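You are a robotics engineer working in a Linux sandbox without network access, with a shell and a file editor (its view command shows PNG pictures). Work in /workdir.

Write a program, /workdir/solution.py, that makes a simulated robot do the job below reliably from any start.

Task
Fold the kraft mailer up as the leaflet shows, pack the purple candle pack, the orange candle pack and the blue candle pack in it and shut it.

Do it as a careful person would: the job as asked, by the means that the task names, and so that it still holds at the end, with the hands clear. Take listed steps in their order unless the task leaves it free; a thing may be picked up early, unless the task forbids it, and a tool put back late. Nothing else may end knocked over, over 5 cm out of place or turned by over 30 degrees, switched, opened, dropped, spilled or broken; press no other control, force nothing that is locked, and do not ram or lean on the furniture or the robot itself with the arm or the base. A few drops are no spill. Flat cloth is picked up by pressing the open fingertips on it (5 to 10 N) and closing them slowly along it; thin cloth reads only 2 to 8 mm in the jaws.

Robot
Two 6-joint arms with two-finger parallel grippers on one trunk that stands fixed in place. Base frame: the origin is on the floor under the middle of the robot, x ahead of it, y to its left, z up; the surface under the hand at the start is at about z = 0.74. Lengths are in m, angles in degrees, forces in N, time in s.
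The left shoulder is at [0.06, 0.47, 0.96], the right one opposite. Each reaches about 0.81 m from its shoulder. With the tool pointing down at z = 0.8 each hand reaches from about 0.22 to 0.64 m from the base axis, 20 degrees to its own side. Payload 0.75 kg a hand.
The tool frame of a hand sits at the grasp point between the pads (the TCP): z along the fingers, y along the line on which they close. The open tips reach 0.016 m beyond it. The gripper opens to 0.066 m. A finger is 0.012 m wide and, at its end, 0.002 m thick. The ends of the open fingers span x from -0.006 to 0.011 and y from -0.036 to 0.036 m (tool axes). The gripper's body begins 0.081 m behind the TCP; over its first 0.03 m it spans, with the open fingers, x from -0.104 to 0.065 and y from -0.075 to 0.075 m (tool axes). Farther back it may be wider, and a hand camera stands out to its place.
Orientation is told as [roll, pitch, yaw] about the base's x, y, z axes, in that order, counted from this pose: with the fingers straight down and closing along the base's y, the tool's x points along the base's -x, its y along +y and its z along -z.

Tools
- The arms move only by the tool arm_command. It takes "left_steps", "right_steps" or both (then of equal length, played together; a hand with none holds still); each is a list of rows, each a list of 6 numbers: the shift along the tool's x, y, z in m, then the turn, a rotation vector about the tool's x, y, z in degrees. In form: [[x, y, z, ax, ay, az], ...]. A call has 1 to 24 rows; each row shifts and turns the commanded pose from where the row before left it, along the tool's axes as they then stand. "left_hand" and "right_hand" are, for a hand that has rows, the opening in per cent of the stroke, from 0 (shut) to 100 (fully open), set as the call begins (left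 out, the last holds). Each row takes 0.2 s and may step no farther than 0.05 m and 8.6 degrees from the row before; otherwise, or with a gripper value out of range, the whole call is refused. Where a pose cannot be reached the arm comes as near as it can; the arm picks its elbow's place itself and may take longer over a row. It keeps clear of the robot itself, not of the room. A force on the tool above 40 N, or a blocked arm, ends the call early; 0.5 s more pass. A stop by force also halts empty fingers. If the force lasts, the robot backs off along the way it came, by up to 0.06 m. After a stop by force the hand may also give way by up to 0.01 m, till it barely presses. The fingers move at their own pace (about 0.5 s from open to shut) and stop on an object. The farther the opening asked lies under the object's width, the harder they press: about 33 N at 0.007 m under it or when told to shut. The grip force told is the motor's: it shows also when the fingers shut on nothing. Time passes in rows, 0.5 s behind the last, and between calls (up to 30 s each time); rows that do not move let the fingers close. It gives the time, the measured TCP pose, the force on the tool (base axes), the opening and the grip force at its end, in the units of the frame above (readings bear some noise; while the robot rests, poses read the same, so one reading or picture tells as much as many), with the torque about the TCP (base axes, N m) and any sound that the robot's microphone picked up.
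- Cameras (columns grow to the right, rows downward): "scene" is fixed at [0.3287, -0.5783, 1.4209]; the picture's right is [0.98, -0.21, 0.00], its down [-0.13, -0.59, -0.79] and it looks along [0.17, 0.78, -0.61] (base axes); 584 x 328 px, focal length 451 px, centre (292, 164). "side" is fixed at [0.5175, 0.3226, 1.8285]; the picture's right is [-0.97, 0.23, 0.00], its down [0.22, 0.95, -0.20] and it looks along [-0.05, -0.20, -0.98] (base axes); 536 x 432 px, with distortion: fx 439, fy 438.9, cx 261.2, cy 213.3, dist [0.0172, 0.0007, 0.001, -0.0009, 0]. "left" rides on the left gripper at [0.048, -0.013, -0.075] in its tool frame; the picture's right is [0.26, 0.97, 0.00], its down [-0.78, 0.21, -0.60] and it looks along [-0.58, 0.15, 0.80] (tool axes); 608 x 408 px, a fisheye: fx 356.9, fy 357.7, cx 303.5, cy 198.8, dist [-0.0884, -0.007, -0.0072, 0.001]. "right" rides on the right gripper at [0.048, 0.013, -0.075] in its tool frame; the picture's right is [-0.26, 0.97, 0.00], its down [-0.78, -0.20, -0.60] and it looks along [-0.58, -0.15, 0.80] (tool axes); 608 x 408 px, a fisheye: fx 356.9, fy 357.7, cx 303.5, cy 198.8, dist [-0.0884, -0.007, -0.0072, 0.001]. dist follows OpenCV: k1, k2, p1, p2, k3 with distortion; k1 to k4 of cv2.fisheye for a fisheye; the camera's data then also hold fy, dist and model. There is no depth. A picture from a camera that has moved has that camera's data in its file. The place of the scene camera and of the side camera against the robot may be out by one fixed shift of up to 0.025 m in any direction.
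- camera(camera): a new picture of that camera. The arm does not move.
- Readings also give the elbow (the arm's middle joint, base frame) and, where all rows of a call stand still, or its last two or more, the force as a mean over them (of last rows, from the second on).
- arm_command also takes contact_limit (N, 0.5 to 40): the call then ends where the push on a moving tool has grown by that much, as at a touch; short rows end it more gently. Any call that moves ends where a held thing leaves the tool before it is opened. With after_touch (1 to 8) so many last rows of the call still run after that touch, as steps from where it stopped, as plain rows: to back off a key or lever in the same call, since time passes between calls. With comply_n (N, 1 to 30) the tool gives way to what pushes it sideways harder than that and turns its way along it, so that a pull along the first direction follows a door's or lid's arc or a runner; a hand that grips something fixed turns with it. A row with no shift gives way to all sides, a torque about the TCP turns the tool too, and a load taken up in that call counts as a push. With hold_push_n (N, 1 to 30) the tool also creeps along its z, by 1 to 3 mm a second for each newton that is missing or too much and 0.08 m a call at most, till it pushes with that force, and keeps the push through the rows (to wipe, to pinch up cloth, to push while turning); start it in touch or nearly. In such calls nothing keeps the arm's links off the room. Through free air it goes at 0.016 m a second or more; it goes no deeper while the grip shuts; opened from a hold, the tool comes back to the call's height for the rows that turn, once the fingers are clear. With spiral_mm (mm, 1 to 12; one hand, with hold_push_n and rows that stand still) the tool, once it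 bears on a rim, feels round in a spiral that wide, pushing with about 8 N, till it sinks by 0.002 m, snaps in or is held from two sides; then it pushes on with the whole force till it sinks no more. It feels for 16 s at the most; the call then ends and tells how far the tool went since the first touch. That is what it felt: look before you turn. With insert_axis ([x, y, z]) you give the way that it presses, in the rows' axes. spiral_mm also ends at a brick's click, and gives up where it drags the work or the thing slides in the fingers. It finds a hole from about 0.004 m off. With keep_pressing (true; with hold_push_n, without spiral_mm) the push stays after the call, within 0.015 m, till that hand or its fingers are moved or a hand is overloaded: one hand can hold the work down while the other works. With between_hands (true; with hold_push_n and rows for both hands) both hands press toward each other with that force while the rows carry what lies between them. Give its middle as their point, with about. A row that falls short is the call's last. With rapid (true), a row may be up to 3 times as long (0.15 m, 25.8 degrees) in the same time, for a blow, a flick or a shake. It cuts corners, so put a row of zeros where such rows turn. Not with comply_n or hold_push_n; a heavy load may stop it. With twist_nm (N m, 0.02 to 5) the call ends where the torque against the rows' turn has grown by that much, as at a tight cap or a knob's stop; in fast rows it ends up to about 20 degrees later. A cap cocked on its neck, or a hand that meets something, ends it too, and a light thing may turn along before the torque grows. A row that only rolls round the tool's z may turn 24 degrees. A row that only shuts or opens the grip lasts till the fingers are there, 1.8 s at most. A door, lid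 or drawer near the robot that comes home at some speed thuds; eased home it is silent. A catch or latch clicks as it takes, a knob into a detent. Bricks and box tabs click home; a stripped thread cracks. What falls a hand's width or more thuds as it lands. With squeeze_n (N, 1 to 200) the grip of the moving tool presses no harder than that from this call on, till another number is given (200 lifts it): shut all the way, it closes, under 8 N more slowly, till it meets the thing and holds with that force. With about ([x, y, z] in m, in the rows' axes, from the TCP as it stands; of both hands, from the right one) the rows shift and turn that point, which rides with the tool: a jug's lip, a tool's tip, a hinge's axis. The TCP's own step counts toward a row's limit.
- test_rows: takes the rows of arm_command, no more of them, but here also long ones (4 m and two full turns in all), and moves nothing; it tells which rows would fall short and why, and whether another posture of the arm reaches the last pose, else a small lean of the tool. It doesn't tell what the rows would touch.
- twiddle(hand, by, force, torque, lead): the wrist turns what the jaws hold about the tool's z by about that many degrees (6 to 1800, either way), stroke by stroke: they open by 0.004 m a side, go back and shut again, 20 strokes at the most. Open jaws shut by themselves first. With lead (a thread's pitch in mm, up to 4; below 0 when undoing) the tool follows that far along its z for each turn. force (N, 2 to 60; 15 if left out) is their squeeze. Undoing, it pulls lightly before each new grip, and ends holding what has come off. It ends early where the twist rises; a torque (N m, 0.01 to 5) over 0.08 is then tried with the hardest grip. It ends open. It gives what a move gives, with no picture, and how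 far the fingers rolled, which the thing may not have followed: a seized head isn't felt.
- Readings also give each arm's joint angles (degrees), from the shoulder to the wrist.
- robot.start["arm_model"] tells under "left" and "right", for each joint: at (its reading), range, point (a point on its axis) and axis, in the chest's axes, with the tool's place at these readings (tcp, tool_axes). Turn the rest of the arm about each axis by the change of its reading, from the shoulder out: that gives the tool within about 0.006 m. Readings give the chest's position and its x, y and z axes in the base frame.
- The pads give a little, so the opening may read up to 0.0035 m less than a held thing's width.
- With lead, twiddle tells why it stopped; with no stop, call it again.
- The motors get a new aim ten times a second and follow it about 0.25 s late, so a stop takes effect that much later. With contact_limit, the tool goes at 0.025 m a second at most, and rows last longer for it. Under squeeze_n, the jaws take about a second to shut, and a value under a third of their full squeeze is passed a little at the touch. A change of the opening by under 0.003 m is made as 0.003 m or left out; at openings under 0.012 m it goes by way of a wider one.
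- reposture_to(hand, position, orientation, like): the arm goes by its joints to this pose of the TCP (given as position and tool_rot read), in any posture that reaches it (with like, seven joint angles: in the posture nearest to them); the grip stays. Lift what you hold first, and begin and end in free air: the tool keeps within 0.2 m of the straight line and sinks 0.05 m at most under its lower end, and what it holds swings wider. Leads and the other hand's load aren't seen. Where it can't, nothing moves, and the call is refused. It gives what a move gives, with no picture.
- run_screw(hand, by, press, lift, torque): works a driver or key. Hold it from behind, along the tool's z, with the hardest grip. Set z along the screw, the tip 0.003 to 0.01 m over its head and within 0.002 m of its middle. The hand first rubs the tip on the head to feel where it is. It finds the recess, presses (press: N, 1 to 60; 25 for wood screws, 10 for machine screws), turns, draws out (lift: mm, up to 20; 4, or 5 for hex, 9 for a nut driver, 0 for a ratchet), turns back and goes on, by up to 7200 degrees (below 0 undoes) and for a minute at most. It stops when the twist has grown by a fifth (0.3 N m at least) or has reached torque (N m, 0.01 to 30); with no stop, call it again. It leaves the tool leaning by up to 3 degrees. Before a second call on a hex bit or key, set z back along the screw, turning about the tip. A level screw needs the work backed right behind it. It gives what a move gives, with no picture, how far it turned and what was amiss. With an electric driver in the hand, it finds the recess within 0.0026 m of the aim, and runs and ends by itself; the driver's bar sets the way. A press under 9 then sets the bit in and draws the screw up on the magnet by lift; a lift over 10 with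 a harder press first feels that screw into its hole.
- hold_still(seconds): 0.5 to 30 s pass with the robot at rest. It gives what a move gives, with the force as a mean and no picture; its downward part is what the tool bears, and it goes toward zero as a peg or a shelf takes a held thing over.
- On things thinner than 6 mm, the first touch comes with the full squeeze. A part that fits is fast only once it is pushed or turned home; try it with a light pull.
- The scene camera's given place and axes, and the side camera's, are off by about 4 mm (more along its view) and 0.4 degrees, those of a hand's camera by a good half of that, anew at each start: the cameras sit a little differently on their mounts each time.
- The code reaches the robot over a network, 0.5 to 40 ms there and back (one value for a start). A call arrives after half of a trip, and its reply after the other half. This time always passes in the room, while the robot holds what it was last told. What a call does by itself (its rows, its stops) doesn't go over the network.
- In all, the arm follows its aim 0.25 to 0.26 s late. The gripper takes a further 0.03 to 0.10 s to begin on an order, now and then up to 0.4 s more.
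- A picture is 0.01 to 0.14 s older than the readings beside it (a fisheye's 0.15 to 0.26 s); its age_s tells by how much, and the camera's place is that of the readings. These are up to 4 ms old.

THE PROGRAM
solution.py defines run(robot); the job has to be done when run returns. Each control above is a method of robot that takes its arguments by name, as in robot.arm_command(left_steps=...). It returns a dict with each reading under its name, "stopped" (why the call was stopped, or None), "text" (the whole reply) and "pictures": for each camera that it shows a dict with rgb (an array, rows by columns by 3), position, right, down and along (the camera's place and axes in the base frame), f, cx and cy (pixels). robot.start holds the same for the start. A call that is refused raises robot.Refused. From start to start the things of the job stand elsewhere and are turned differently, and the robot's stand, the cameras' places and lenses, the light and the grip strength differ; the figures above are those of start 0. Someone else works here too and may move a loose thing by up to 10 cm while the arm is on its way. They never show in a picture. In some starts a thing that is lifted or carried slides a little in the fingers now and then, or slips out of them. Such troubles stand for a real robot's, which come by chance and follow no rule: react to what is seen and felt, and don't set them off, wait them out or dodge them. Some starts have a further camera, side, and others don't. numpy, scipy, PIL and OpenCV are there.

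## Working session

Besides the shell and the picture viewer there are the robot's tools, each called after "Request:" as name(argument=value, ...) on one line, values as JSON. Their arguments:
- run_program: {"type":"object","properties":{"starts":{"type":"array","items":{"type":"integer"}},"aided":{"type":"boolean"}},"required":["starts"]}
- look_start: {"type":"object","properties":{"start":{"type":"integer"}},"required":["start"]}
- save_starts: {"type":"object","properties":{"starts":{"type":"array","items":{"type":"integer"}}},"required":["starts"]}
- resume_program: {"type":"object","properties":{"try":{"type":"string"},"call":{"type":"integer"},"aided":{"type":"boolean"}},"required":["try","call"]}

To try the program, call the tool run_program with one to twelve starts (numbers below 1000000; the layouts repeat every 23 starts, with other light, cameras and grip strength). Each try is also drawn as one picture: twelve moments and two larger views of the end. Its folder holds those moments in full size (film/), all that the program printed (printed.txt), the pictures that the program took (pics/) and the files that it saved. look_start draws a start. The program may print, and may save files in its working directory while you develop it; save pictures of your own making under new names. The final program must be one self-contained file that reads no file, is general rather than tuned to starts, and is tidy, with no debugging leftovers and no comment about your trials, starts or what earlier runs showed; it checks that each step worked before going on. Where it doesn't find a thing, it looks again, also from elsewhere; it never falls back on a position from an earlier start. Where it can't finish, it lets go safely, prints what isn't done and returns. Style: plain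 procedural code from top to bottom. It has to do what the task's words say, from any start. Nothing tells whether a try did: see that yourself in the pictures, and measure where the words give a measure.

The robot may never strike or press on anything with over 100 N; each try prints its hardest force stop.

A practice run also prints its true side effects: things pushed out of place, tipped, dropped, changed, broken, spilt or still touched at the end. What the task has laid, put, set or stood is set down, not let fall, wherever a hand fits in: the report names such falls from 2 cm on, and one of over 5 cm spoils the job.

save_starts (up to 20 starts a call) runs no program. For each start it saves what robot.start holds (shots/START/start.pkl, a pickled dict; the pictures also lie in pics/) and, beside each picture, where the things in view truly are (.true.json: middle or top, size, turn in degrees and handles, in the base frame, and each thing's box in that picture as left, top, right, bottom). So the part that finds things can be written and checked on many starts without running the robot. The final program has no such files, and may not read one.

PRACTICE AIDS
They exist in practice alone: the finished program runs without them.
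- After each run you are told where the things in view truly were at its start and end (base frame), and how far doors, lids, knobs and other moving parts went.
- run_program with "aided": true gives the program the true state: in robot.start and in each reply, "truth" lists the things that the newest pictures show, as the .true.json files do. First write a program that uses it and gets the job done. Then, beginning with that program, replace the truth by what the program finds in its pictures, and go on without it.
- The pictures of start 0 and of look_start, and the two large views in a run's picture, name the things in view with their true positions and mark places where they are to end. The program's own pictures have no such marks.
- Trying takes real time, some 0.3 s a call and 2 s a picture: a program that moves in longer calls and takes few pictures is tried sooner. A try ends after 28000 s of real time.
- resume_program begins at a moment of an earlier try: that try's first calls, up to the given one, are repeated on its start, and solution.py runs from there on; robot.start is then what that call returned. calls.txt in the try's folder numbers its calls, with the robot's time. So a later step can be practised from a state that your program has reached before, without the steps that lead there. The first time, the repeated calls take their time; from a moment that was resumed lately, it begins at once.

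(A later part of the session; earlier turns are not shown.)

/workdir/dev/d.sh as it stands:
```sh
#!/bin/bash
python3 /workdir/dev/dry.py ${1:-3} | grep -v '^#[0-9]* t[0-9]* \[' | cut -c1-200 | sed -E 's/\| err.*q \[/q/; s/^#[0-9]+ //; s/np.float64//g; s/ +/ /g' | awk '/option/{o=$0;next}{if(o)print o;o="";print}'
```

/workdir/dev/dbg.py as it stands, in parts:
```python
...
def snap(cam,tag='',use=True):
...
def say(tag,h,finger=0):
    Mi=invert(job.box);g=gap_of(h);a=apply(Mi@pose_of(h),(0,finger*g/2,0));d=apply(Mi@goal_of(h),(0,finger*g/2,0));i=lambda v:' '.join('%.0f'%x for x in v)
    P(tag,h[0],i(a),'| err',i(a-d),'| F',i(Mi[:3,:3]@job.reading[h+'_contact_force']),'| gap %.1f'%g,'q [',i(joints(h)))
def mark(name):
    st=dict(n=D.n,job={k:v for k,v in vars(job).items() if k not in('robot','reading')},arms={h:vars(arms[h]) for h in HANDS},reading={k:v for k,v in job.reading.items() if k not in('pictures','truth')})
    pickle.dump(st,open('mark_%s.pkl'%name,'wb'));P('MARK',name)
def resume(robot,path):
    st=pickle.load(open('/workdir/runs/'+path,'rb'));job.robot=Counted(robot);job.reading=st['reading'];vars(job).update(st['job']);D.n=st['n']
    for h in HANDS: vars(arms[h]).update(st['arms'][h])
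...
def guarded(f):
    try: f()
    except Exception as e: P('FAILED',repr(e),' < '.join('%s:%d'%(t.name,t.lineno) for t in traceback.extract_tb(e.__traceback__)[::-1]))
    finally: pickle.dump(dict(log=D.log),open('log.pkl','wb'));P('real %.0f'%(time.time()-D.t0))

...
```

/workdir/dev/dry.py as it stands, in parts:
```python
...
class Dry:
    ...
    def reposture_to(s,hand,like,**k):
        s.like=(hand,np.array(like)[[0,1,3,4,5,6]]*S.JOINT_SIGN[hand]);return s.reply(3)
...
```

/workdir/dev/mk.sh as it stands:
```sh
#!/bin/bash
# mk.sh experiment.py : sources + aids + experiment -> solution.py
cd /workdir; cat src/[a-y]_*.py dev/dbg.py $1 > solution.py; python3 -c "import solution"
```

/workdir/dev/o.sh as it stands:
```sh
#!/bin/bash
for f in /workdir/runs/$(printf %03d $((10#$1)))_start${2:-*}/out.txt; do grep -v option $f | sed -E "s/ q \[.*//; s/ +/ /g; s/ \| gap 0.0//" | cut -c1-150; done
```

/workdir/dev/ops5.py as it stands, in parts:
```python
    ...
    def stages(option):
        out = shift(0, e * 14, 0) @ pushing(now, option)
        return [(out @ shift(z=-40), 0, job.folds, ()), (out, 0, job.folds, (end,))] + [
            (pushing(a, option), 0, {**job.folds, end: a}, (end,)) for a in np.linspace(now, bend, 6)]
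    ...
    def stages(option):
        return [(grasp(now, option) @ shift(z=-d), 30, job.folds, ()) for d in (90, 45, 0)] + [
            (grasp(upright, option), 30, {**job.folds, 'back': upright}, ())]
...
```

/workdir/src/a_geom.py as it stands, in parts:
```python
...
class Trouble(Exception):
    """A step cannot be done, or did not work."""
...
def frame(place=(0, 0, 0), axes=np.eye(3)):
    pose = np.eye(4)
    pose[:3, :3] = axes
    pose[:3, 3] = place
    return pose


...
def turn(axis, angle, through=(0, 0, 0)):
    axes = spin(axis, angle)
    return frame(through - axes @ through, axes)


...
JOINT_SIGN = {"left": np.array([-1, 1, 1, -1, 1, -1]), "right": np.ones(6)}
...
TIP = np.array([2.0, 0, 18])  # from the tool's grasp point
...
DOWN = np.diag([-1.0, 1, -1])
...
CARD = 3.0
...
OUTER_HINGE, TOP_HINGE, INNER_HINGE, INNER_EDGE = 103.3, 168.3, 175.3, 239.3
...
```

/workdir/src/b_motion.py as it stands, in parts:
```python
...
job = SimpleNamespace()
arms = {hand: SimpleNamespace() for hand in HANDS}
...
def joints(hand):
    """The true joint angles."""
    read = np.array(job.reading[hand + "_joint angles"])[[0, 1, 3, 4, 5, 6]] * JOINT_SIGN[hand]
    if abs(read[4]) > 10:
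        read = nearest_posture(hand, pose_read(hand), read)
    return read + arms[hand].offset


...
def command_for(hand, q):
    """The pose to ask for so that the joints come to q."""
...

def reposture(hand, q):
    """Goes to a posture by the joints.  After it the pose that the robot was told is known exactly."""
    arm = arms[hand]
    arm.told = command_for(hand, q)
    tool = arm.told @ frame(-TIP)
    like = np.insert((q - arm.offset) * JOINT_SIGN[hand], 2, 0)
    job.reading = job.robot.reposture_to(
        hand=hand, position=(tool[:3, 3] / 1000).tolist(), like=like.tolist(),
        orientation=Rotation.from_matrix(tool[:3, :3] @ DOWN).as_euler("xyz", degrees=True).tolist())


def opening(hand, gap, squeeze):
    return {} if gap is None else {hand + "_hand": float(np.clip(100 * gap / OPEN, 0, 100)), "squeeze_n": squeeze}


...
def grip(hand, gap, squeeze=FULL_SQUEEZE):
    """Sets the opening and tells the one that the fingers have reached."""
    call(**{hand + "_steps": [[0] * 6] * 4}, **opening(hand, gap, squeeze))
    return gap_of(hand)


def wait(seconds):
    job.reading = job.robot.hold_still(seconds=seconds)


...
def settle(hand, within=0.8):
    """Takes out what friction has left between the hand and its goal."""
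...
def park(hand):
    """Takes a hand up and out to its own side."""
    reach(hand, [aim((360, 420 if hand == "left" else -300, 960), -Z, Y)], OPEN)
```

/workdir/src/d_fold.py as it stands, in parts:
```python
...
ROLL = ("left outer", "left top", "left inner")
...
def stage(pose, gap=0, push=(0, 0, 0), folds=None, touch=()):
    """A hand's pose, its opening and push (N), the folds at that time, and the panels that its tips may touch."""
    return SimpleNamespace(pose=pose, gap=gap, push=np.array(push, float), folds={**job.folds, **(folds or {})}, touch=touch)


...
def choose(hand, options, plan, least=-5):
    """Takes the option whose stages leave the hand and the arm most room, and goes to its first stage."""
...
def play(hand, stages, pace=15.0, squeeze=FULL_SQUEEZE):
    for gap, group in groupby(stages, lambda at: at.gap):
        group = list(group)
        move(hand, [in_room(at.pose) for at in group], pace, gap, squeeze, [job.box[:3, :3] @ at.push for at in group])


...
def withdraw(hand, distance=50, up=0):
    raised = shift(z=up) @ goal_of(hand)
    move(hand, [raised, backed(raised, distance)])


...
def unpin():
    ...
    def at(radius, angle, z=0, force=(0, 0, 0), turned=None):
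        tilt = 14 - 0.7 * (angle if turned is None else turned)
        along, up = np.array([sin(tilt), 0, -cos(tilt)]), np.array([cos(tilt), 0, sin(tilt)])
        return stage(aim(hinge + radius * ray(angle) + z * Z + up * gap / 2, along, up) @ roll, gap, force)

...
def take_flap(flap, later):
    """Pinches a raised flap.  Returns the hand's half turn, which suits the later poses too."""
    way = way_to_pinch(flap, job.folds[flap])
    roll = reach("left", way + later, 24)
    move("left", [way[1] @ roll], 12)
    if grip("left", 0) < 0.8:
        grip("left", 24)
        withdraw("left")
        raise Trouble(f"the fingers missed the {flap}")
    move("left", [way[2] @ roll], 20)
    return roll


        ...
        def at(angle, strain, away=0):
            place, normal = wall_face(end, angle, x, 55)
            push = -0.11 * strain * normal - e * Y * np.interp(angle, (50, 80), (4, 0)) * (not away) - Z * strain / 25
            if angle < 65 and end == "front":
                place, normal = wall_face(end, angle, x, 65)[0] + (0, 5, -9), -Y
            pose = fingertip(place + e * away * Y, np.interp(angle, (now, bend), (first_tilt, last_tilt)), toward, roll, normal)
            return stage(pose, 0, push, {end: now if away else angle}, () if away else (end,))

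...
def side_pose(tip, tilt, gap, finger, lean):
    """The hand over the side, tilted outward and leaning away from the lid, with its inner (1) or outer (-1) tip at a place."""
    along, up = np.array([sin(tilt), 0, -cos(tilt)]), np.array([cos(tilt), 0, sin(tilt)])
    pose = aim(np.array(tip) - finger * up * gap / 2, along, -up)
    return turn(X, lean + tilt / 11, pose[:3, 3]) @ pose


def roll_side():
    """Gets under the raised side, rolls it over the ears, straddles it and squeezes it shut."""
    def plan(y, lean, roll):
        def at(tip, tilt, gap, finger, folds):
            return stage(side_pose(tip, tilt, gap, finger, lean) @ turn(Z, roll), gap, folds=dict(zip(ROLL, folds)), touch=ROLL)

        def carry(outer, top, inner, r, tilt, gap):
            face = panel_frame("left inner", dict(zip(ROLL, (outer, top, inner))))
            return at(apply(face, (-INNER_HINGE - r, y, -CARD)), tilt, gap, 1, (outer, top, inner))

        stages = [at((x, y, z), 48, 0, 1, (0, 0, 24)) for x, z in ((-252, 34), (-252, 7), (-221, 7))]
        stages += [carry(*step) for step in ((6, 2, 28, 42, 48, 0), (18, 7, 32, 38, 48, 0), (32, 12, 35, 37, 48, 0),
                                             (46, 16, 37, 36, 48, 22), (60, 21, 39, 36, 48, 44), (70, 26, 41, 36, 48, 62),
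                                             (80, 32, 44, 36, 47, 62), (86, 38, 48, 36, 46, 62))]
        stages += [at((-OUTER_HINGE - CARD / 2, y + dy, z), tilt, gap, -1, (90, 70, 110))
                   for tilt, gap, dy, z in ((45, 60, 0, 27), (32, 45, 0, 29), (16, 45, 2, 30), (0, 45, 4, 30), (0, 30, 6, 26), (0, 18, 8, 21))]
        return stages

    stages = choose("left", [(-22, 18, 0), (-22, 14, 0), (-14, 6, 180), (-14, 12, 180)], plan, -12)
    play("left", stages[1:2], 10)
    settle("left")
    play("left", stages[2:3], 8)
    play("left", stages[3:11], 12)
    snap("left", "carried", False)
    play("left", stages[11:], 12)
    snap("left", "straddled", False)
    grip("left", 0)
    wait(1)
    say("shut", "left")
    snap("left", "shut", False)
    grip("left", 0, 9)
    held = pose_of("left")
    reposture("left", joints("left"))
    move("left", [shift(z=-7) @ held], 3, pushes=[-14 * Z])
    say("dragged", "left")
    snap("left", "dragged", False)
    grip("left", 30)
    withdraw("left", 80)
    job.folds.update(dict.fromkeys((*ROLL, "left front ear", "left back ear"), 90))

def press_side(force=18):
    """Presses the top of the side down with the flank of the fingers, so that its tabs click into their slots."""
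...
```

Request:
resume_program(try="068_start12", call=302, aided=true)

```text
start 12: the program ran to its end; ended at 578 s after 77 calls; force stops 0; side effects: mailer front is still touched; mailer right inner is still touched; picture: runs/069_start12/film.png
truly, at the start (base frame, m): kraft mailer middle [0.398, 0.108, 0.741], turned -59.0 degrees; candle pack middle [0.369, -0.212, 0.787], turned -88.0 degrees; kraft mailer inside top [0.401, 0.11, 0.743], turned -59.0 degrees; candle pack middle [0.433, -0.21, 0.787], turned -88.0 degrees; candle pack middle [0.497, -0.209, 0.787], turned -88.0 degrees; order rack middle [0.433, -0.21, 0.756], turned -88.0 degrees; kraft mailer right front ear middle [0.387, -0.042, 0.741], turned to -0.0 degrees (shut 90.0, open 0.0); kraft mailer front wall middle [0.323, 0.064, 0.741], turned to 0.0 degrees (shut 90.0, open 0.0); kraft mailer left front ear middle [0.261, 0.171, 0.741], turned to -0.0 degrees (shut 90.0, open 0.0); kraft mailer left outer wall middle [0.328, 0.225, 0.741], turned to -0.0 degrees (shut 90.0, open 0.0); kraft mailer right inner wall middle [0.503, -0.07, 0.741], turned to 0.0 degrees (shut 90.0, open 0.0); kraft mailer right wall top middle [0.485, -0.04, 0.741], turned to 0.0 degrees (shut 90.0, open 0.0); kraft mailer left wall top middle [0.31, 0.256, 0.741], turned to -0.0 degrees (shut 90.0, open 0.0); kraft mailer right outer wall middle [0.467, -0.009, 0.741], turned to -0.0 degrees (shut 90.0, open 0.0); kraft mailer back wall middle [0.472, 0.152, 0.741], turned to -0.0 degrees (shut 90.0, open 0.0); kraft mailer left back ear middle [0.408, 0.258, 0.741], turned to 0.0 degrees (shut 90.0, open 0.0)
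truly, at the end (base frame, m): kraft mailer middle [0.373, 0.167, 0.742], turned 87.0 degrees; candle pack middle [0.369, -0.212, 0.787], turned -88.0 degrees; kraft mailer inside top [0.369, 0.167, 0.743], turned 87.0 degrees; candle pack middle [0.433, -0.21, 0.787], turned -88.0 degrees; candle pack middle [0.497, -0.209, 0.787], turned -88.0 degrees; kraft mailer right inner wall middle [0.379, 0.28, 0.844], turned to 15.1 degrees (shut 90.0, open 0.0); kraft mailer front wall middle [0.427, 0.164, 0.774], turned to 90.1 degrees (shut 90.0, open 0.0); kraft mailer right wall top middle [0.379, 0.28, 0.809], turned to -4.1 degrees (shut 90.0, open 0.0); kraft mailer left front ear middle [0.398, 0.065, 0.773], turned to 89.5 degrees (shut 90.0, open 0.0); kraft mailer right lid wing middle [0.321, 0.286, 0.859], turned to -1.4 degrees (shut 90.0, open 0.0); kraft mailer left inner wall middle [0.368, 0.07, 0.774], turned to 86.5 degrees (shut 90.0, open 0.0); kraft mailer left wall top middle [0.368, 0.067, 0.806], turned to 92.8 degrees (shut 90.0, open 0.0); kraft mailer left outer wall middle [0.367, 0.063, 0.774], turned to 89.6 degrees (shut 90.0, open 0.0); kraft mailer right outer wall middle [0.379, 0.275, 0.774], turned to 81.3 degrees (shut 90.0, open 0.0); kraft mailer right front ear middle [0.408, 0.265, 0.773], turned to 88.9 degrees (shut 90.0, open 0.0); kraft mailer left back ear middle [0.337, 0.068, 0.773], turned to 89.5 degrees (shut 90.0, open 0.0)
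truly, parts that move: kraft mailer right front ear turns from 90 (shut) to 0 (open) degrees: -0 at the start, -10 to 172 on the way, 88.9 at the end; kraft mailer front wall turns from 90 (shut) to 0 (open) degrees: 0 at the start, 0 to 90.5 on the way, 90.1 at the end; kraft mailer left front ear turns from 90 (shut) to 0 (open) degrees: -0 at the start, -0 to 89.5 on the way, 89.5 at the end; kraft mailer left outer wall turns from 90 (shut) to 0 (open) degrees: -0 at the start, -0 to 89.7 on the way, 89.6 at the end; kraft mailer right inner wall turns from 90 (shut) to 0 (open) degrees: 0 at the start, 0 to 69.6 on the way, 15.1 at the end; kraft mailer right wall top turns from 90 (shut) to 0 (open) degrees: 0 at the start, -4.1 to 12.6 on the way, -4.1 at the end; kraft mailer left wall top turns from 90 (shut) to 0 (open) degrees: -0 at the start, -0 to 94.1 on the way, 92.8 at the end; kraft mailer right outer wall turns from 90 (shut) to 0 (open) degrees: -0 at the start, -0 to 81.3 on the way, 81.3 at the end
```

```bash
cd /workdir; dev/o.sh 69 | grep -v " scene " | sed -E 's/ L[a-z]+=-?[0-9]+//g'
```

```text
#309 t473 clamp r 31 -54 44 | err 1 1 -0 | F 5 3 26 | gap 2.1
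#311 t473 [1] side (374 171 85) fr=90 ba=88 Rfrea=-10
#316 t486 ear l -67 46 20 | err -1 1 1 | F -0 -6 -3
#318 t494 [2] held left (371 169 87) fr=90 ba=87 Rfrea=-10 Rbaea=172
#322 t497 [4] ear side (371 169 87) fr=90 ba=88 Rfrea=-10 Rbaea=102
#329 t514 ear l -70 -53 42 | err -0 0 2 | F -3 2 1 | gap 8.2
#330 t514 [5] held left (369 168 88) fr=90 ba=88 Rfrea=172 Rbaea=102
#334 t518 [7] ear side (369 168 88) fr=90 ba=88 Rfrea=99 Rbaea=102
#334 t518 MARK ears
#344 t533 in l -222 -26 3 | err 0 2 0 | F -9 5 1 | gap 30.2
#345 t536 arc l -202 -26 43 | err -7 2 -2 | F -10 5 8 | gap 30.2
#346 t537 arc l -199 -26 45 | err -8 2 -3 | F -10 1 4 | gap 30.4
#350 t544 [8] raised left (369 169 87) fr=90 ba=88 Rfrea=99 Rin=29
#350 t544 MARK raised
#360 t558 [9] carried left (369 169 87) fr=90 ba=88 Rfrea=99 Rbaea=102 Rou=66 Rin=30
#365 t565 [10] straddled left (369 168 87) fr=90 ba=88 Rfrea=99 Rbaea=102 Rou=71 Rto=7 Rin=52
#367 t568 shut l -101 -17 31 | err -6 -11 10 | F -2 -5 12 | gap 33.8
#368 t568 [11] shut left (369 168 87) fr=90 ba=88 Rfrea=99 Rbaea=102 Rou=71 Rto=7 Rin=52
#371 t572 dragged l -112 -19 27 | err -10 -2 2 | F -6 2 21 | gap 34.0
#372 t572 [12] dragged left (369 168 87) fr=90 ba=88 Rfrea=88 Rbaea=102 Rou=62 Rto=8 Rin=61
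#374 t573 !! arm_command stopped in row 4 (left hand): the held thing left the tool; the commanded pose is now the measured one ['stopped in row 4 (le
#377 t577 [13] rolled left (370 169 87) fr=90 ba=88 Rfrea=88 Rou=66 Rin=35
#377 t577 MARK rolled
#378 t578 FAILED Refused('it found no way there; nothing moved') _answer:54 < call:68 < f:1065 < reposture:377 < travel:552 < choose:637 < press_side:
#378 t578 real 223
```

```bash
cd /workdir; python3 - <<'E'
s=open('src/d_fold.py').read()
old=s[s.index("        def carry(outer, top"):s.index("    stages = choose(\"left\", [(-22, 18, 0)")]
new='''        stages = [at((x, y, z), 48, 0, 1, (0, 0, 24)) for x, z in ((-252, 34), (-252, 7), (-221, 7))]
        stages += [at((x, y, z), tilt, gap, 1, folds) for x, z, tilt, gap, folds in (
            (-204, 24, 48, 0, (8, 4, 36)), (-186, 44, 48, 0, (22, 6, 36)), (-166, 61, 50, 0, (38, 6, 36)),
            (-144, 74, 54, 20, (56, 6, 36)), (-122, 82, 58, 36, (72, 8, 36)), (-102, 85, 60, 46, (82, 12, 40)),
            (-82, 88, 58, 54, (86, 26, 46)), (-63, 86, 47, 62, (90, 36, 48)))]
        stages += [at((-OUTER_HINGE - CARD / 2, y + dy, z), tilt, gap, -1, (90, 70, 110))
                   for tilt, gap, dy, z in ((45, 60, 0, 27), (32, 45, 0, 29), (16, 40, 2, 30), (0, 36, 4, 30), (0, 26, 6, 26), (0, 18, 8, 21))]
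        return stages

'''
s=s.replace(old,new)
s=s.replace('''    play("left", stages[3:11], 12)
    snap("left", "carried", False)
''','''    for k in range(3, 11, 2):
        play("left", stages[k:k + 2], 12)
        snap("side", "carried", False)
''')
open('src/d_fold.py','w').write(s)
s=open('src/b_motion.py').read()
old=s[s.index("def reposture"):s.index("def opening")]
new='''def reposture(hand, q, splits=2):
    """Goes to a posture by the joints.  After it the pose that the robot was told is known exactly."""
    arm = arms[hand]
    start, lead = arm.goal, arm.lead
    asked = command_for(hand, q)
    tool = asked @ frame(-TIP)
    try:
        job.reading = job.robot.reposture_to(
            hand=hand, position=(tool[:3, 3] / 1000).tolist(), like=np.insert((q - arm.offset) * JOINT_SIGN[hand], 2, 0).tolist(),
            orientation=Rotation.from_matrix(tool[:3, :3] @ DOWN).as_euler("xyz", degrees=True).tolist())
        arm.told = asked
    except job.robot.Refused as refusal:
        arm.goal, arm.lead = start, lead
        if not splits:
            raise Trouble(f"the {hand} arm cannot change its posture: {refusal}") from None
        for part in (0.4 * start + 0.6 * q, q):
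            reposture(hand, part, splits - 1)


'''
s=s.replace(old,new)
open('src/b_motion.py','w').write(s)
E
cat > dev/e25.py <<'E'

def run(robot):
    resume(robot,'069_start12/mark_raised.pkl');guarded(go)
def see(tag=''): snap('scene',tag);snap('side',tag)
def go():
    roll_side();snap('left','rolled');mark('rolled');press_side();withdraw('left');unpin();park('right');park('left');see();mark('pressed')
E
dev/mk.sh dev/e25.py; dev/d.sh 12
```

```text
t544 option (-14, 6, 180) card 5 arm 6
t569 shut l -96 -6 21 q -31 29 108 -4 49 -25
t574 dragged l -96 -6 14 q -31 29 108 -4 48 -25
t577 MARK rolled
t577 option (-8, 50, 200) card 8 arm 34
t591 pressed l -75 -0 64 q -11 31 112 124 -65 -40
t613 MARK pressed
t613 real 2
```

Request:
resume_program(try="069_start12", call=350, aided=true)

```text
start 12: the program ran to its end; ended at 611 s after 55 calls; force stops 0; side effects: none; picture: runs/070_start12/film.png
truly, at the start (base frame, m): kraft mailer middle [0.398, 0.108, 0.741], turned -59.0 degrees; candle pack middle [0.369, -0.212, 0.787], turned -88.0 degrees; kraft mailer inside top [0.401, 0.11, 0.743], turned -59.0 degrees; candle pack middle [0.433, -0.21, 0.787], turned -88.0 degrees; candle pack middle [0.497, -0.209, 0.787], turned -88.0 degrees; order rack middle [0.433, -0.21, 0.756], turned -88.0 degrees; kraft mailer right front ear middle [0.387, -0.042, 0.741], turned to -0.0 degrees (shut 90.0, open 0.0); kraft mailer front wall middle [0.323, 0.064, 0.741], turned to 0.0 degrees (shut 90.0, open 0.0); kraft mailer left front ear middle [0.261, 0.171, 0.741], turned to -0.0 degrees (shut 90.0, open 0.0); kraft mailer left outer wall middle [0.328, 0.225, 0.741], turned to -0.0 degrees (shut 90.0, open 0.0); kraft mailer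 right inner wall middle [0.503, -0.07, 0.741], turned to 0.0 degrees (shut 90.0, open 0.0); kraft mailer right wall top middle [0.485, -0.04, 0.741], turned to 0.0 degrees (shut 90.0, open 0.0); kraft mailer left wall top middle [0.31, 0.256, 0.741], turned to -0.0 degrees (shut 90.0, open 0.0); kraft mailer right outer wall middle [0.467, -0.009, 0.741], turned to -0.0 degrees (shut 90.0, open 0.0); kraft mailer back wall middle [0.472, 0.152, 0.741], turned to -0.0 degrees (shut 90.0, open 0.0); kraft mailer left back ear middle [0.408, 0.258, 0.741], turned to 0.0 degrees (shut 90.0, open 0.0)
truly, at the end (base frame, m): kraft mailer middle [0.37, 0.171, 0.741], turned 86.0 degrees; candle pack middle [0.369, -0.212, 0.787], turned -88.0 degrees; kraft mailer inside top [0.366, 0.172, 0.743], turned 86.0 degrees; candle pack middle [0.433, -0.21, 0.787], turned -88.0 degrees; candle pack middle [0.497, -0.209, 0.787], turned -88.0 degrees; kraft mailer right lid wing middle [0.321, 0.291, 0.859], turned to -1.4 degrees (shut 90.0, open 0.0); kraft mailer right wall top middle [0.381, 0.316, 0.796], turned to 29.2 degrees (shut 90.0, open 0.0); kraft mailer right inner wall middle [0.378, 0.287, 0.812], turned to 74.8 degrees (shut 90.0, open 0.0); kraft mailer right outer wall middle [0.379, 0.295, 0.767], turned to 51.2 degrees (shut 90.0, open 0.0); kraft mailer tuck flap middle [0.312, 0.176, 0.94], turned to 0.1 degrees (shut 90.0, open 0.0); kraft mailer right back ear middle [0.346, 0.268, 0.773], turned to 102.2 degrees (shut 90.0, open 0.0); order rack middle [0.433, -0.21, 0.756], turned -88.0 degrees; kraft mailer right front ear middle [0.407, 0.265, 0.773], turned to 98.8 degrees (shut 90.0, open 0.0); kraft mailer lid middle [0.314, 0.175, 0.859],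 turned to -0.0 degrees (shut 90.0, open 0.0); kraft mailer back wall middle [0.315, 0.175, 0.774], turned to 88.7 degrees (shut 90.0, open 0.0); kraft mailer front wall middle [0.424, 0.167, 0.774], turned to 90.1 degrees (shut 90.0, open 0.0)
truly, parts that move: kraft mailer right front ear turns from 90 (shut) to 0 (open) degrees: -0 at the start, -10 to 172 on the way, 98.8 at the end; kraft mailer front wall turns from 90 (shut) to 0 (open) degrees: 0 at the start, 0 to 90.5 on the way, 90.1 at the end; kraft mailer left front ear turns from 90 (shut) to 0 (open) degrees: -0 at the start, -0 to 89.5 on the way, 89.5 at the end; kraft mailer left outer wall turns from 90 (shut) to 0 (open) degrees: -0 at the start, -0 to 89.6 on the way, 89.6 at the end; kraft mailer right inner wall turns from 90 (shut) to 0 (open) degrees: 0 at the start, 0 to 138.7 on the way, 74.8 at the end; kraft mailer right wall top turns from 90 (shut) to 0 (open) degrees: 0 at the start, 0 to 60.5 on the way, 29.2 at the end; kraft mailer left wall top turns from 90 (shut) to 0 (open) degrees: -0 at the start, -0 to 92.9 on the way, 92.8 at the end; kraft mailer right outer wall turns from 90 (shut) to 0 (open) degrees: -0 at the start, -0 to 90.5 on the way, 51.2 at the end
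```

```bash
cd /workdir; dev/o.sh 70 | grep -v " scene " | sed -E 's/ L[a-z]+=-?[0-9]+//g'
```

```text
#357 t554 [0] carried side (369 169 87) fr=90 ba=88 Rfrea=99 Rbaea=102 Rou=7 Rto=8 Rin=50
#360 t556 [1] carried side (369 169 87) fr=90 ba=88 Rfrea=99 Rbaea=102 Rou=36 Rto=11 Rin=60
#363 t558 [2] carried side (369 169 87) fr=90 ba=88 Rfrea=99 Rbaea=102 Rou=62 Rto=12 Rin=67
#366 t560 [3] carried side (369 169 87) fr=90 ba=88 Rfrea=99 Rbaea=102 Rou=90 Rto=8 Rin=57
#373 t568 [4] straddled left (369 169 87) fr=90 ba=88 Rfrea=90 Rbaea=90 Rou=90 Rto=32 Rin=132
#375 t572 shut l -95 -9 24 | err 0 -3 3 | F 1 -1 2 | gap 8.2
#376 t572 [5] shut left (369 169 87) fr=90 ba=88 Rfrea=90 Rbaea=90 Rou=90 Rto=58 Rin=122
#379 t575 dragged l -96 -8 17 | err -0 1 0 | F 3 -3 12 | gap 8.6
#380 t575 [6] dragged left (369 169 87) fr=90 ba=88 Rfrea=90 Rbaea=90 Rou=90 Rto=60 Rin=119
#383 t578 [7] rolled left (369 169 87) fr=90 ba=89 Rfrea=89 Rbaea=90 Rou=52 Rto=32 Rin=75
#383 t578 MARK rolled
#392 t591 pressed l -72 -9 72 | err 4 -0 10 | F -2 3 21
#405 t611 [9] side (370 171 86) fr=90 ba=89 Rfrea=99 Rbaea=102 Rou=51 Rto=29 Rin=75
#405 t611 MARK pressed
#405 t611 real 222
```

```bash
cd /workdir; python3 - <<'E'
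s=open('src/d_fold.py').read()
old=s[s.index("            (-144, 74, 54, 20, (56"):s.index("    stages = choose(\"left\", [(-22, 18, 0)")]
new='''            (-144, 74, 54, 20, (56, 6, 36)), (-120, 83, 58, 36, (72, 8, 36)), (-96, 88, 62, 44, (86, 8, 40)),
            (-82, 88, 60, 46, (90, 16, 44)), (-69, 79, 50, 56, (90, 34, 50)))]
        stages += [at((-OUTER_HINGE - CARD / 2, y + dy, z), tilt, gap, -1, (90, top, inner)) for tilt, gap, dy, z, top, inner in (
            (38, 55, 0, 29, 58, 52), (30, 51, 0, 27, 72, 52), (22, 45, 2, 26, 85, 54), (12, 37, 4, 24, 88, 60),
            (4, 28, 6, 22, 85, 72), (0, 18, 8, 21, 75, 95))]
        return stages

'''
s=s.replace(old,new)
s=s.replace('''    play("left", stages[11:], 12)
    snap("left", "straddled", False)
''','''    for k in range(11, 17, 2):
        play("left", stages[k:k + 2], 12)
        snap("side", "straddled", False)
''')
open('src/d_fold.py','w').write(s)
E
dev/mk.sh dev/e25.py; dev/d.sh 12
```

```text
t544 option (-14, 6, 180) card 5 arm 6
t569 shut l -96 -6 21 q -31 29 108 -4 49 -25
t574 dragged l -96 -6 14 q -31 29 108 -4 48 -25
t577 MARK rolled
t577 option (-8, 50, 200) card 8 arm 34
t591 pressed l -75 -0 64 q -11 31 112 124 -65 -40
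t613 MARK pressed
t613 real 2
```

Request:
resume_program(try="069_start12", call=350, aided=true)

```text
start 12: the program ran to its end; ended at 610 s after 57 calls; force stops 0; side effects: none; picture: runs/071_start12/film.png
truly, at the start (base frame, m): kraft mailer middle [0.398, 0.108, 0.741], turned -59.0 degrees; candle pack middle [0.369, -0.212, 0.787], turned -88.0 degrees; kraft mailer inside top [0.401, 0.11, 0.743], turned -59.0 degrees; candle pack middle [0.433, -0.21, 0.787], turned -88.0 degrees; candle pack middle [0.497, -0.209, 0.787], turned -88.0 degrees; order rack middle [0.433, -0.21, 0.756], turned -88.0 degrees; kraft mailer right front ear middle [0.387, -0.042, 0.741], turned to -0.0 degrees (shut 90.0, open 0.0); kraft mailer front wall middle [0.323, 0.064, 0.741], turned to 0.0 degrees (shut 90.0, open 0.0); kraft mailer left front ear middle [0.261, 0.171, 0.741], turned to -0.0 degrees (shut 90.0, open 0.0); kraft mailer left outer wall middle [0.328, 0.225, 0.741], turned to -0.0 degrees (shut 90.0, open 0.0); kraft mailer right inner wall middle [0.503, -0.07, 0.741], turned to 0.0 degrees (shut 90.0, open 0.0); kraft mailer right wall top middle [0.485, -0.04, 0.741], turned to 0.0 degrees (shut 90.0, open 0.0); kraft mailer left wall top middle [0.31, 0.256, 0.741], turned to -0.0 degrees (shut 90.0, open 0.0); kraft mailer right outer wall middle [0.467, -0.009, 0.741], turned to -0.0 degrees (shut 90.0, open 0.0); kraft mailer back wall middle [0.472, 0.152, 0.741], turned to -0.0 degrees (shut 90.0, open 0.0); kraft mailer left back ear middle [0.408, 0.258, 0.741], turned to 0.0 degrees (shut 90.0, open 0.0)
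truly, at the end (base frame, m): kraft mailer middle [0.37, 0.171, 0.741], turned 86.0 degrees; candle pack middle [0.369, -0.212, 0.787], turned -88.0 degrees; kraft mailer inside top [0.366, 0.171, 0.743], turned 86.0 degrees; candle pack middle [0.433, -0.21, 0.787], turned -88.0 degrees; candle pack middle [0.497, -0.209, 0.787], turned -88.0 degrees; kraft mailer right lid wing middle [0.321, 0.291, 0.859], turned to -1.4 degrees (shut 90.0, open 0.0); kraft mailer right wall top middle [0.38, 0.315, 0.796], turned to 28.9 degrees (shut 90.0, open 0.0); kraft mailer right inner wall middle [0.378, 0.287, 0.812], turned to 75.5 degrees (shut 90.0, open 0.0); kraft mailer right outer wall middle [0.379, 0.294, 0.767], turned to 51.3 degrees (shut 90.0, open 0.0); kraft mailer tuck flap middle [0.311, 0.175, 0.94], turned to 0.1 degrees (shut 90.0, open 0.0); kraft mailer right back ear middle [0.345, 0.268, 0.773], turned to 102.2 degrees (shut 90.0, open 0.0); order rack middle [0.433, -0.21, 0.756], turned -88.0 degrees; kraft mailer right front ear middle [0.407, 0.265, 0.773], turned to 98.8 degrees (shut 90.0, open 0.0); kraft mailer lid middle [0.313, 0.175, 0.859], turned to -0.0 degrees (shut 90.0, open 0.0); kraft mailer back wall middle [0.315, 0.175, 0.774], turned to 88.6 degrees (shut 90.0, open 0.0); kraft mailer front wall middle [0.424, 0.167, 0.774], turned to 90.1 degrees (shut 90.0, open 0.0)
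truly, parts that move: kraft mailer right front ear turns from 90 (shut) to 0 (open) degrees: -0 at the start, -0 to 114.5 on the way, 98.8 at the end; kraft mailer front wall turns from 90 (shut) to 0 (open) degrees: 0 at the start, 0 to 90.2 on the way, 90.1 at the end; kraft mailer left front ear turns from 90 (shut) to 0 (open) degrees: -0 at the start, -0 to 89.5 on the way, 89.5 at the end; kraft mailer left outer wall turns from 90 (shut) to 0 (open) degrees: -0 at the start, -0 to 89.6 on the way, 89.6 at the end; kraft mailer right inner wall turns from 90 (shut) to 0 (open) degrees: 0 at the start, 0 to 139.8 on the way, 75.5 at the end; kraft mailer right wall top turns from 90 (shut) to 0 (open) degrees: 0 at the start, 0 to 60.4 on the way, 28.9 at the end; kraft mailer left wall top turns from 90 (shut) to 0 (open) degrees: -0 at the start, -0 to 92.9 on the way, 92.8 at the end; kraft mailer right outer wall turns from 90 (shut) to 0 (open) degrees: -0 at the start, -0 to 90.6 on the way, 51.3 at the end
```

```bash
cd /workdir; dev/o.sh 71 | grep -v " scene " | sed -E 's/ L[a-z]+=-?[0-9]+//g'
```

```text
#357 t554 [0] carried side (369 169 87) fr=90 ba=88 Rfrea=99 Rbaea=102 Rou=8 Rto=8 Rin=50
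#360 t556 [1] carried side (369 169 87) fr=90 ba=88 Rfrea=99 Rbaea=102 Rou=36 Rto=11 Rin=60
#363 t558 [2] carried side (369 169 87) fr=90 ba=88 Rfrea=99 Rbaea=102 Rou=69 Rto=10 Rin=60
#366 t560 [3] carried side (369 169 87) fr=90 ba=88 Rfrea=99 Rbaea=102 Rou=89 Rto=11 Rin=62
#369 t562 [4] straddled side (369 169 87) fr=90 ba=88 Rfrea=99 Rbaea=102 Rou=91 Rto=13 Rin=102
#372 t565 [5] straddled side (369 169 87) fr=90 ba=88 Rfrea=93 Rbaea=92 Rou=89 Rto=9 Rin=132
#375 t568 [6] straddled side (369 169 87) fr=90 ba=88 Rfrea=90 Rbaea=90 Rou=90 Rto=31 Rin=132
#377 t571 shut l -95 -10 25 | err 0 -4 4 | F -1 -2 4 | gap 8.2
#378 t571 [7] shut left (369 169 87) fr=90 ba=88 Rfrea=90 Rbaea=90 Rou=90 Rto=57 Rin=122
#381 t574 dragged l -95 -9 18 | err -0 0 -0 | F 1 -3 13 | gap 8.6
#382 t574 [8] dragged left (369 169 87) fr=90 ba=88 Rfrea=90 Rbaea=90 Rou=90 Rto=60 Rin=119
#385 t577 [9] rolled left (369 169 87) fr=90 ba=88 Rfrea=89 Rbaea=90 Rou=52 Rto=32 Rin=76
#385 t577 MARK rolled
#394 t590 pressed l -71 -1 72 | err 4 -0 10 | F -3 4 20
#407 t610 [11] side (370 171 86) fr=90 ba=89 Rfrea=99 Rbaea=102 Rou=51 Rto=29 Rin=76
#407 t610 MARK pressed
#407 t610 real 106
```

```bash
cd /workdir; python3 - <<'E'
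s=open('src/d_fold.py').read()
old=s[s.index("def roll_side"):s.index("    grip(\"left\", 0)\n    wait(1)\n    say(\"shut\"")]
new='''def roll_side():
    """Gets under the raised side, rolls it over the ears, creases its top, straddles it and squeezes it shut."""
    def plan(y, lean, roll):
        def at(tip, tilt, gap, finger, folds, force=0):
            pose = side_pose(tip, tilt, gap, finger, lean) @ turn(Z, roll)
            return stage(pose, gap, (0.35 * force, 0, -force), dict(zip(ROLL, folds)), ROLL)

        stages = [at((x, y, z), 48, 0, 1, (0, 0, 24)) for x, z in ((-252, 34), (-252, 7), (-221, 7))]
        stages += [at((x, y, z), tilt, gap, 1, folds, force) for x, z, tilt, gap, folds, force in (
            (-204, 24, 48, 0, (8, 4, 36), 0), (-186, 44, 48, 0, (22, 6, 36), 0), (-166, 61, 50, 0, (38, 6, 36), 0),
            (-144, 74, 54, 20, (56, 6, 36), 0), (-120, 83, 58, 36, (72, 8, 36), 0), (-98, 86, 62, 50, (86, 8, 40), 0),
            (-92, 74, 62, 50, (90, 10, 80), 3), (-87, 66, 62, 50, (90, 40, 70), 10), (-83, 60, 62, 50, (90, 88, 32), 16),
            (-76, 63, 54, 50, (90, 88, 32), 2))]
        stages += [at((-OUTER_HINGE - CARD / 2, y + dy, z), tilt, gap, -1, (90, top, inner)) for tilt, gap, dy, z, top, inner in (
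            (36, 48, 0, 27, 88, 34), (22, 43, 2, 26, 88, 50), (12, 36, 4, 24, 88, 60), (4, 28, 6, 22, 85, 72), (0, 18, 8, 21, 75, 95))]
        return stages

    stages = choose("left", [(-22, 18, 0), (-22, 14, 0), (-14, 6, 180), (-14, 12, 180)], plan, -12)
    play("left", stages[1:2], 10)
    settle("left")
    play("left", stages[2:3], 8)
    play("left", stages[3:9], 12)
    snap("side", "carried", False)
    for k in range(9, 12):
        play("left", stages[k:k + 1], 3)
        say("crush", "left", 0)
        snap("side", "crushed", False)
    wait(4)
    for k in range(12, 18, 2):
        play("left", stages[k:k + 2], 12)
        snap("side", "straddled", False)
'''
s=s.replace(old,new)
open('src/d_fold.py','w').write(s)
E
dev/mk.sh dev/e25.py; dev/d.sh 12
```

```text
t544 option (-14, 6, 180) card 1 arm 6
t559 crush l -104 -14 52 q -1 38 117 -70 69 49
t560 crush l -99 -14 44 q -2 39 116 -72 68 50
t561 crush l -95 -14 38 q -3 40 116 -72 68 51
t575 shut l -96 -6 21 q -31 29 108 -4 49 -25
t580 dragged l -96 -6 14 q -31 29 108 -4 48 -25
t583 MARK rolled
t583 option (-8, 50, 200) card 8 arm 34
t597 pressed l -75 -0 64 q -11 31 112 124 -65 -40
t619 MARK pressed
t619 real 2
```

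Request:
resume_program(try="069_start12", call=350, aided=true)

```text
start 12: the program ran to its end; ended at 578 s after 26 calls; force stops 1, the hardest at 47 N; side effects: mailer front is still touched; mailer right side is still touched; mailer right inner is still touched; picture: runs/072_start12/film.png
truly, at the start (base frame, m): kraft mailer middle [0.398, 0.108, 0.741], turned -59.0 degrees; candle pack middle [0.369, -0.212, 0.787], turned -88.0 degrees; kraft mailer inside top [0.401, 0.11, 0.743], turned -59.0 degrees; candle pack middle [0.433, -0.21, 0.787], turned -88.0 degrees; candle pack middle [0.497, -0.209, 0.787], turned -88.0 degrees; order rack middle [0.433, -0.21, 0.756], turned -88.0 degrees; kraft mailer right front ear middle [0.387, -0.042, 0.741], turned to -0.0 degrees (shut 90.0, open 0.0); kraft mailer front wall middle [0.323, 0.064, 0.741], turned to 0.0 degrees (shut 90.0, open 0.0); kraft mailer left front ear middle [0.261, 0.171, 0.741], turned to -0.0 degrees (shut 90.0, open 0.0); kraft mailer left outer wall middle [0.328, 0.225, 0.741], turned to -0.0 degrees (shut 90.0, open 0.0); kraft mailer right inner wall middle [0.503, -0.07, 0.741], turned to 0.0 degrees (shut 90.0, open 0.0); kraft mailer right wall top middle [0.485, -0.04, 0.741], turned to 0.0 degrees (shut 90.0, open 0.0); kraft mailer left wall top middle [0.31, 0.256, 0.741], turned to -0.0 degrees (shut 90.0, open 0.0); kraft mailer right outer wall middle [0.467, -0.009, 0.741], turned to -0.0 degrees (shut 90.0, open 0.0); kraft mailer back wall middle [0.472, 0.152, 0.741], turned to -0.0 degrees (shut 90.0, open 0.0); kraft mailer left back ear middle [0.408, 0.258, 0.741], turned to 0.0 degrees (shut 90.0, open 0.0)
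truly, at the end (base frame, m): kraft mailer middle [0.372, 0.166, 0.742], turned 88.0 degrees; candle pack middle [0.369, -0.212, 0.787], turned -88.0 degrees; kraft mailer inside top [0.368, 0.167, 0.743], turned 88.0 degrees; candle pack middle [0.433, -0.21, 0.787], turned -88.0 degrees; candle pack middle [0.497, -0.209, 0.787], turned -88.0 degrees; kraft mailer right inner wall middle [0.375, 0.25, 0.803], turned to 118.7 degrees (shut 90.0, open 0.0); kraft mailer right wall top middle [0.377, 0.28, 0.809], turned to -2.2 degrees (shut 90.0, open 0.0); kraft mailer right outer wall middle [0.376, 0.274, 0.774], turned to 81.5 degrees (shut 90.0, open 0.0); kraft mailer right front ear middle [0.407, 0.254, 0.772], turned to 116.9 degrees (shut 90.0, open 0.0); kraft mailer front wall middle [0.425, 0.164, 0.774], turned to 91.2 degrees (shut 90.0, open 0.0); kraft mailer right back ear middle [0.346, 0.262, 0.772], turned to 102.2 degrees (shut 90.0, open 0.0); kraft mailer left wall top middle [0.368, 0.066, 0.806], turned to 92.8 degrees (shut 90.0, open 0.0); kraft mailer left outer wall middle [0.368, 0.063, 0.774], turned to 89.6 degrees (shut 90.0, open 0.0); kraft mailer right lid wing middle [0.325, 0.284, 0.859], turned to -1.4 degrees (shut 90.0, open 0.0); kraft mailer back wall middle [0.319, 0.169, 0.774], turned to 91.2 degrees (shut 90.0, open 0.0); kraft mailer lid middle [0.321, 0.168, 0.859], turned to -0.0 degrees (shut 90.0, open 0.0)
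truly, parts that move: kraft mailer right front ear turns from 90 (shut) to 0 (open) degrees: -0 at the start, -0 to 116.9 on the way, 116.9 at the end; kraft mailer front wall turns from 90 (shut) to 0 (open) degrees: 0 at the start, 0 to 91.2 on the way, 91.2 at the end; kraft mailer left front ear turns from 90 (shut) to 0 (open) degrees: -0 at the start, -0 to -0 on the way, -0 at the end; kraft mailer left outer wall turns from 90 (shut) to 0 (open) degrees: -0 at the start, -0 to 89.6 on the way, 89.6 at the end; kraft mailer right inner wall turns from 90 (shut) to 0 (open) degrees: 0 at the start, 0 to 118.7 on the way, 118.7 at the end; kraft mailer right wall top turns from 90 (shut) to 0 (open) degrees: 0 at the start, -2.2 to 12.1 on the way, -2.2 at the end; kraft mailer left wall top turns from 90 (shut) to 0 (open) degrees: -0 at the start, -0 to 92.9 on the way, 92.8 at the end; kraft mailer right outer wall turns from 90 (shut) to 0 (open) degrees: -0 at the start, -0 to 81.5 on the way, 81.5 at the end
```

```bash
cd /workdir; dev/o.sh 72 | grep -v " scene " | sed -E 's/ L[a-z]+=-?[0-9]+//g'
```

```text
#362 t559 [0] carried side (369 169 87) fr=90 ba=88 Rfrea=99 Rbaea=102 Rou=66 Rto=12 Rin=64
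#363 t560 crush l -105 -13 53 | err -1 1 1 | F -1 4 6 | gap 50.4
#364 t560 [1] crushed side (369 169 87) fr=90 ba=88 Rfrea=99 Rbaea=102 Rou=66 Rto=12 Rin=91
#365 t562 crush l -101 -12 44 | err -2 2 0 | F -5 6 14 | gap 51.7
#366 t562 [2] crushed side (369 169 87) fr=90 ba=88 Rfrea=99 Rbaea=110 Rou=67 Rto=12 Rin=105
#367 t564 crush l -95 -12 42 | err -0 2 4 | F -7 8 26 | gap 53.6
#368 t564 [3] crushed side (369 169 87) fr=90 ba=91 Rfrea=99 Rbaea=131 Rou=73 Rto=11 Rin=105
#371 t570 !! arm_command stopped in row 4 (left hand): the held thing left the tool; the commanded pose is now the measured one ['stopped in row 4 (le
#374 t574 [4] straddled side (371 167 88) fr=90 ba=91 Rfrea=99 Rbaea=103 Rou=75 Rin=117
#376 t577 !! arm_command stopped in row 3 (left hand): the force on the tool passed its limit at 47 N (the readings are from after the stop); the comm
#376 t578 FAILED Trouble('the arm was stopped: stopped in row 3 (left hand): the force on the tool passed its limit at 47 N (the readings are from aft
#376 t578 real 61
```

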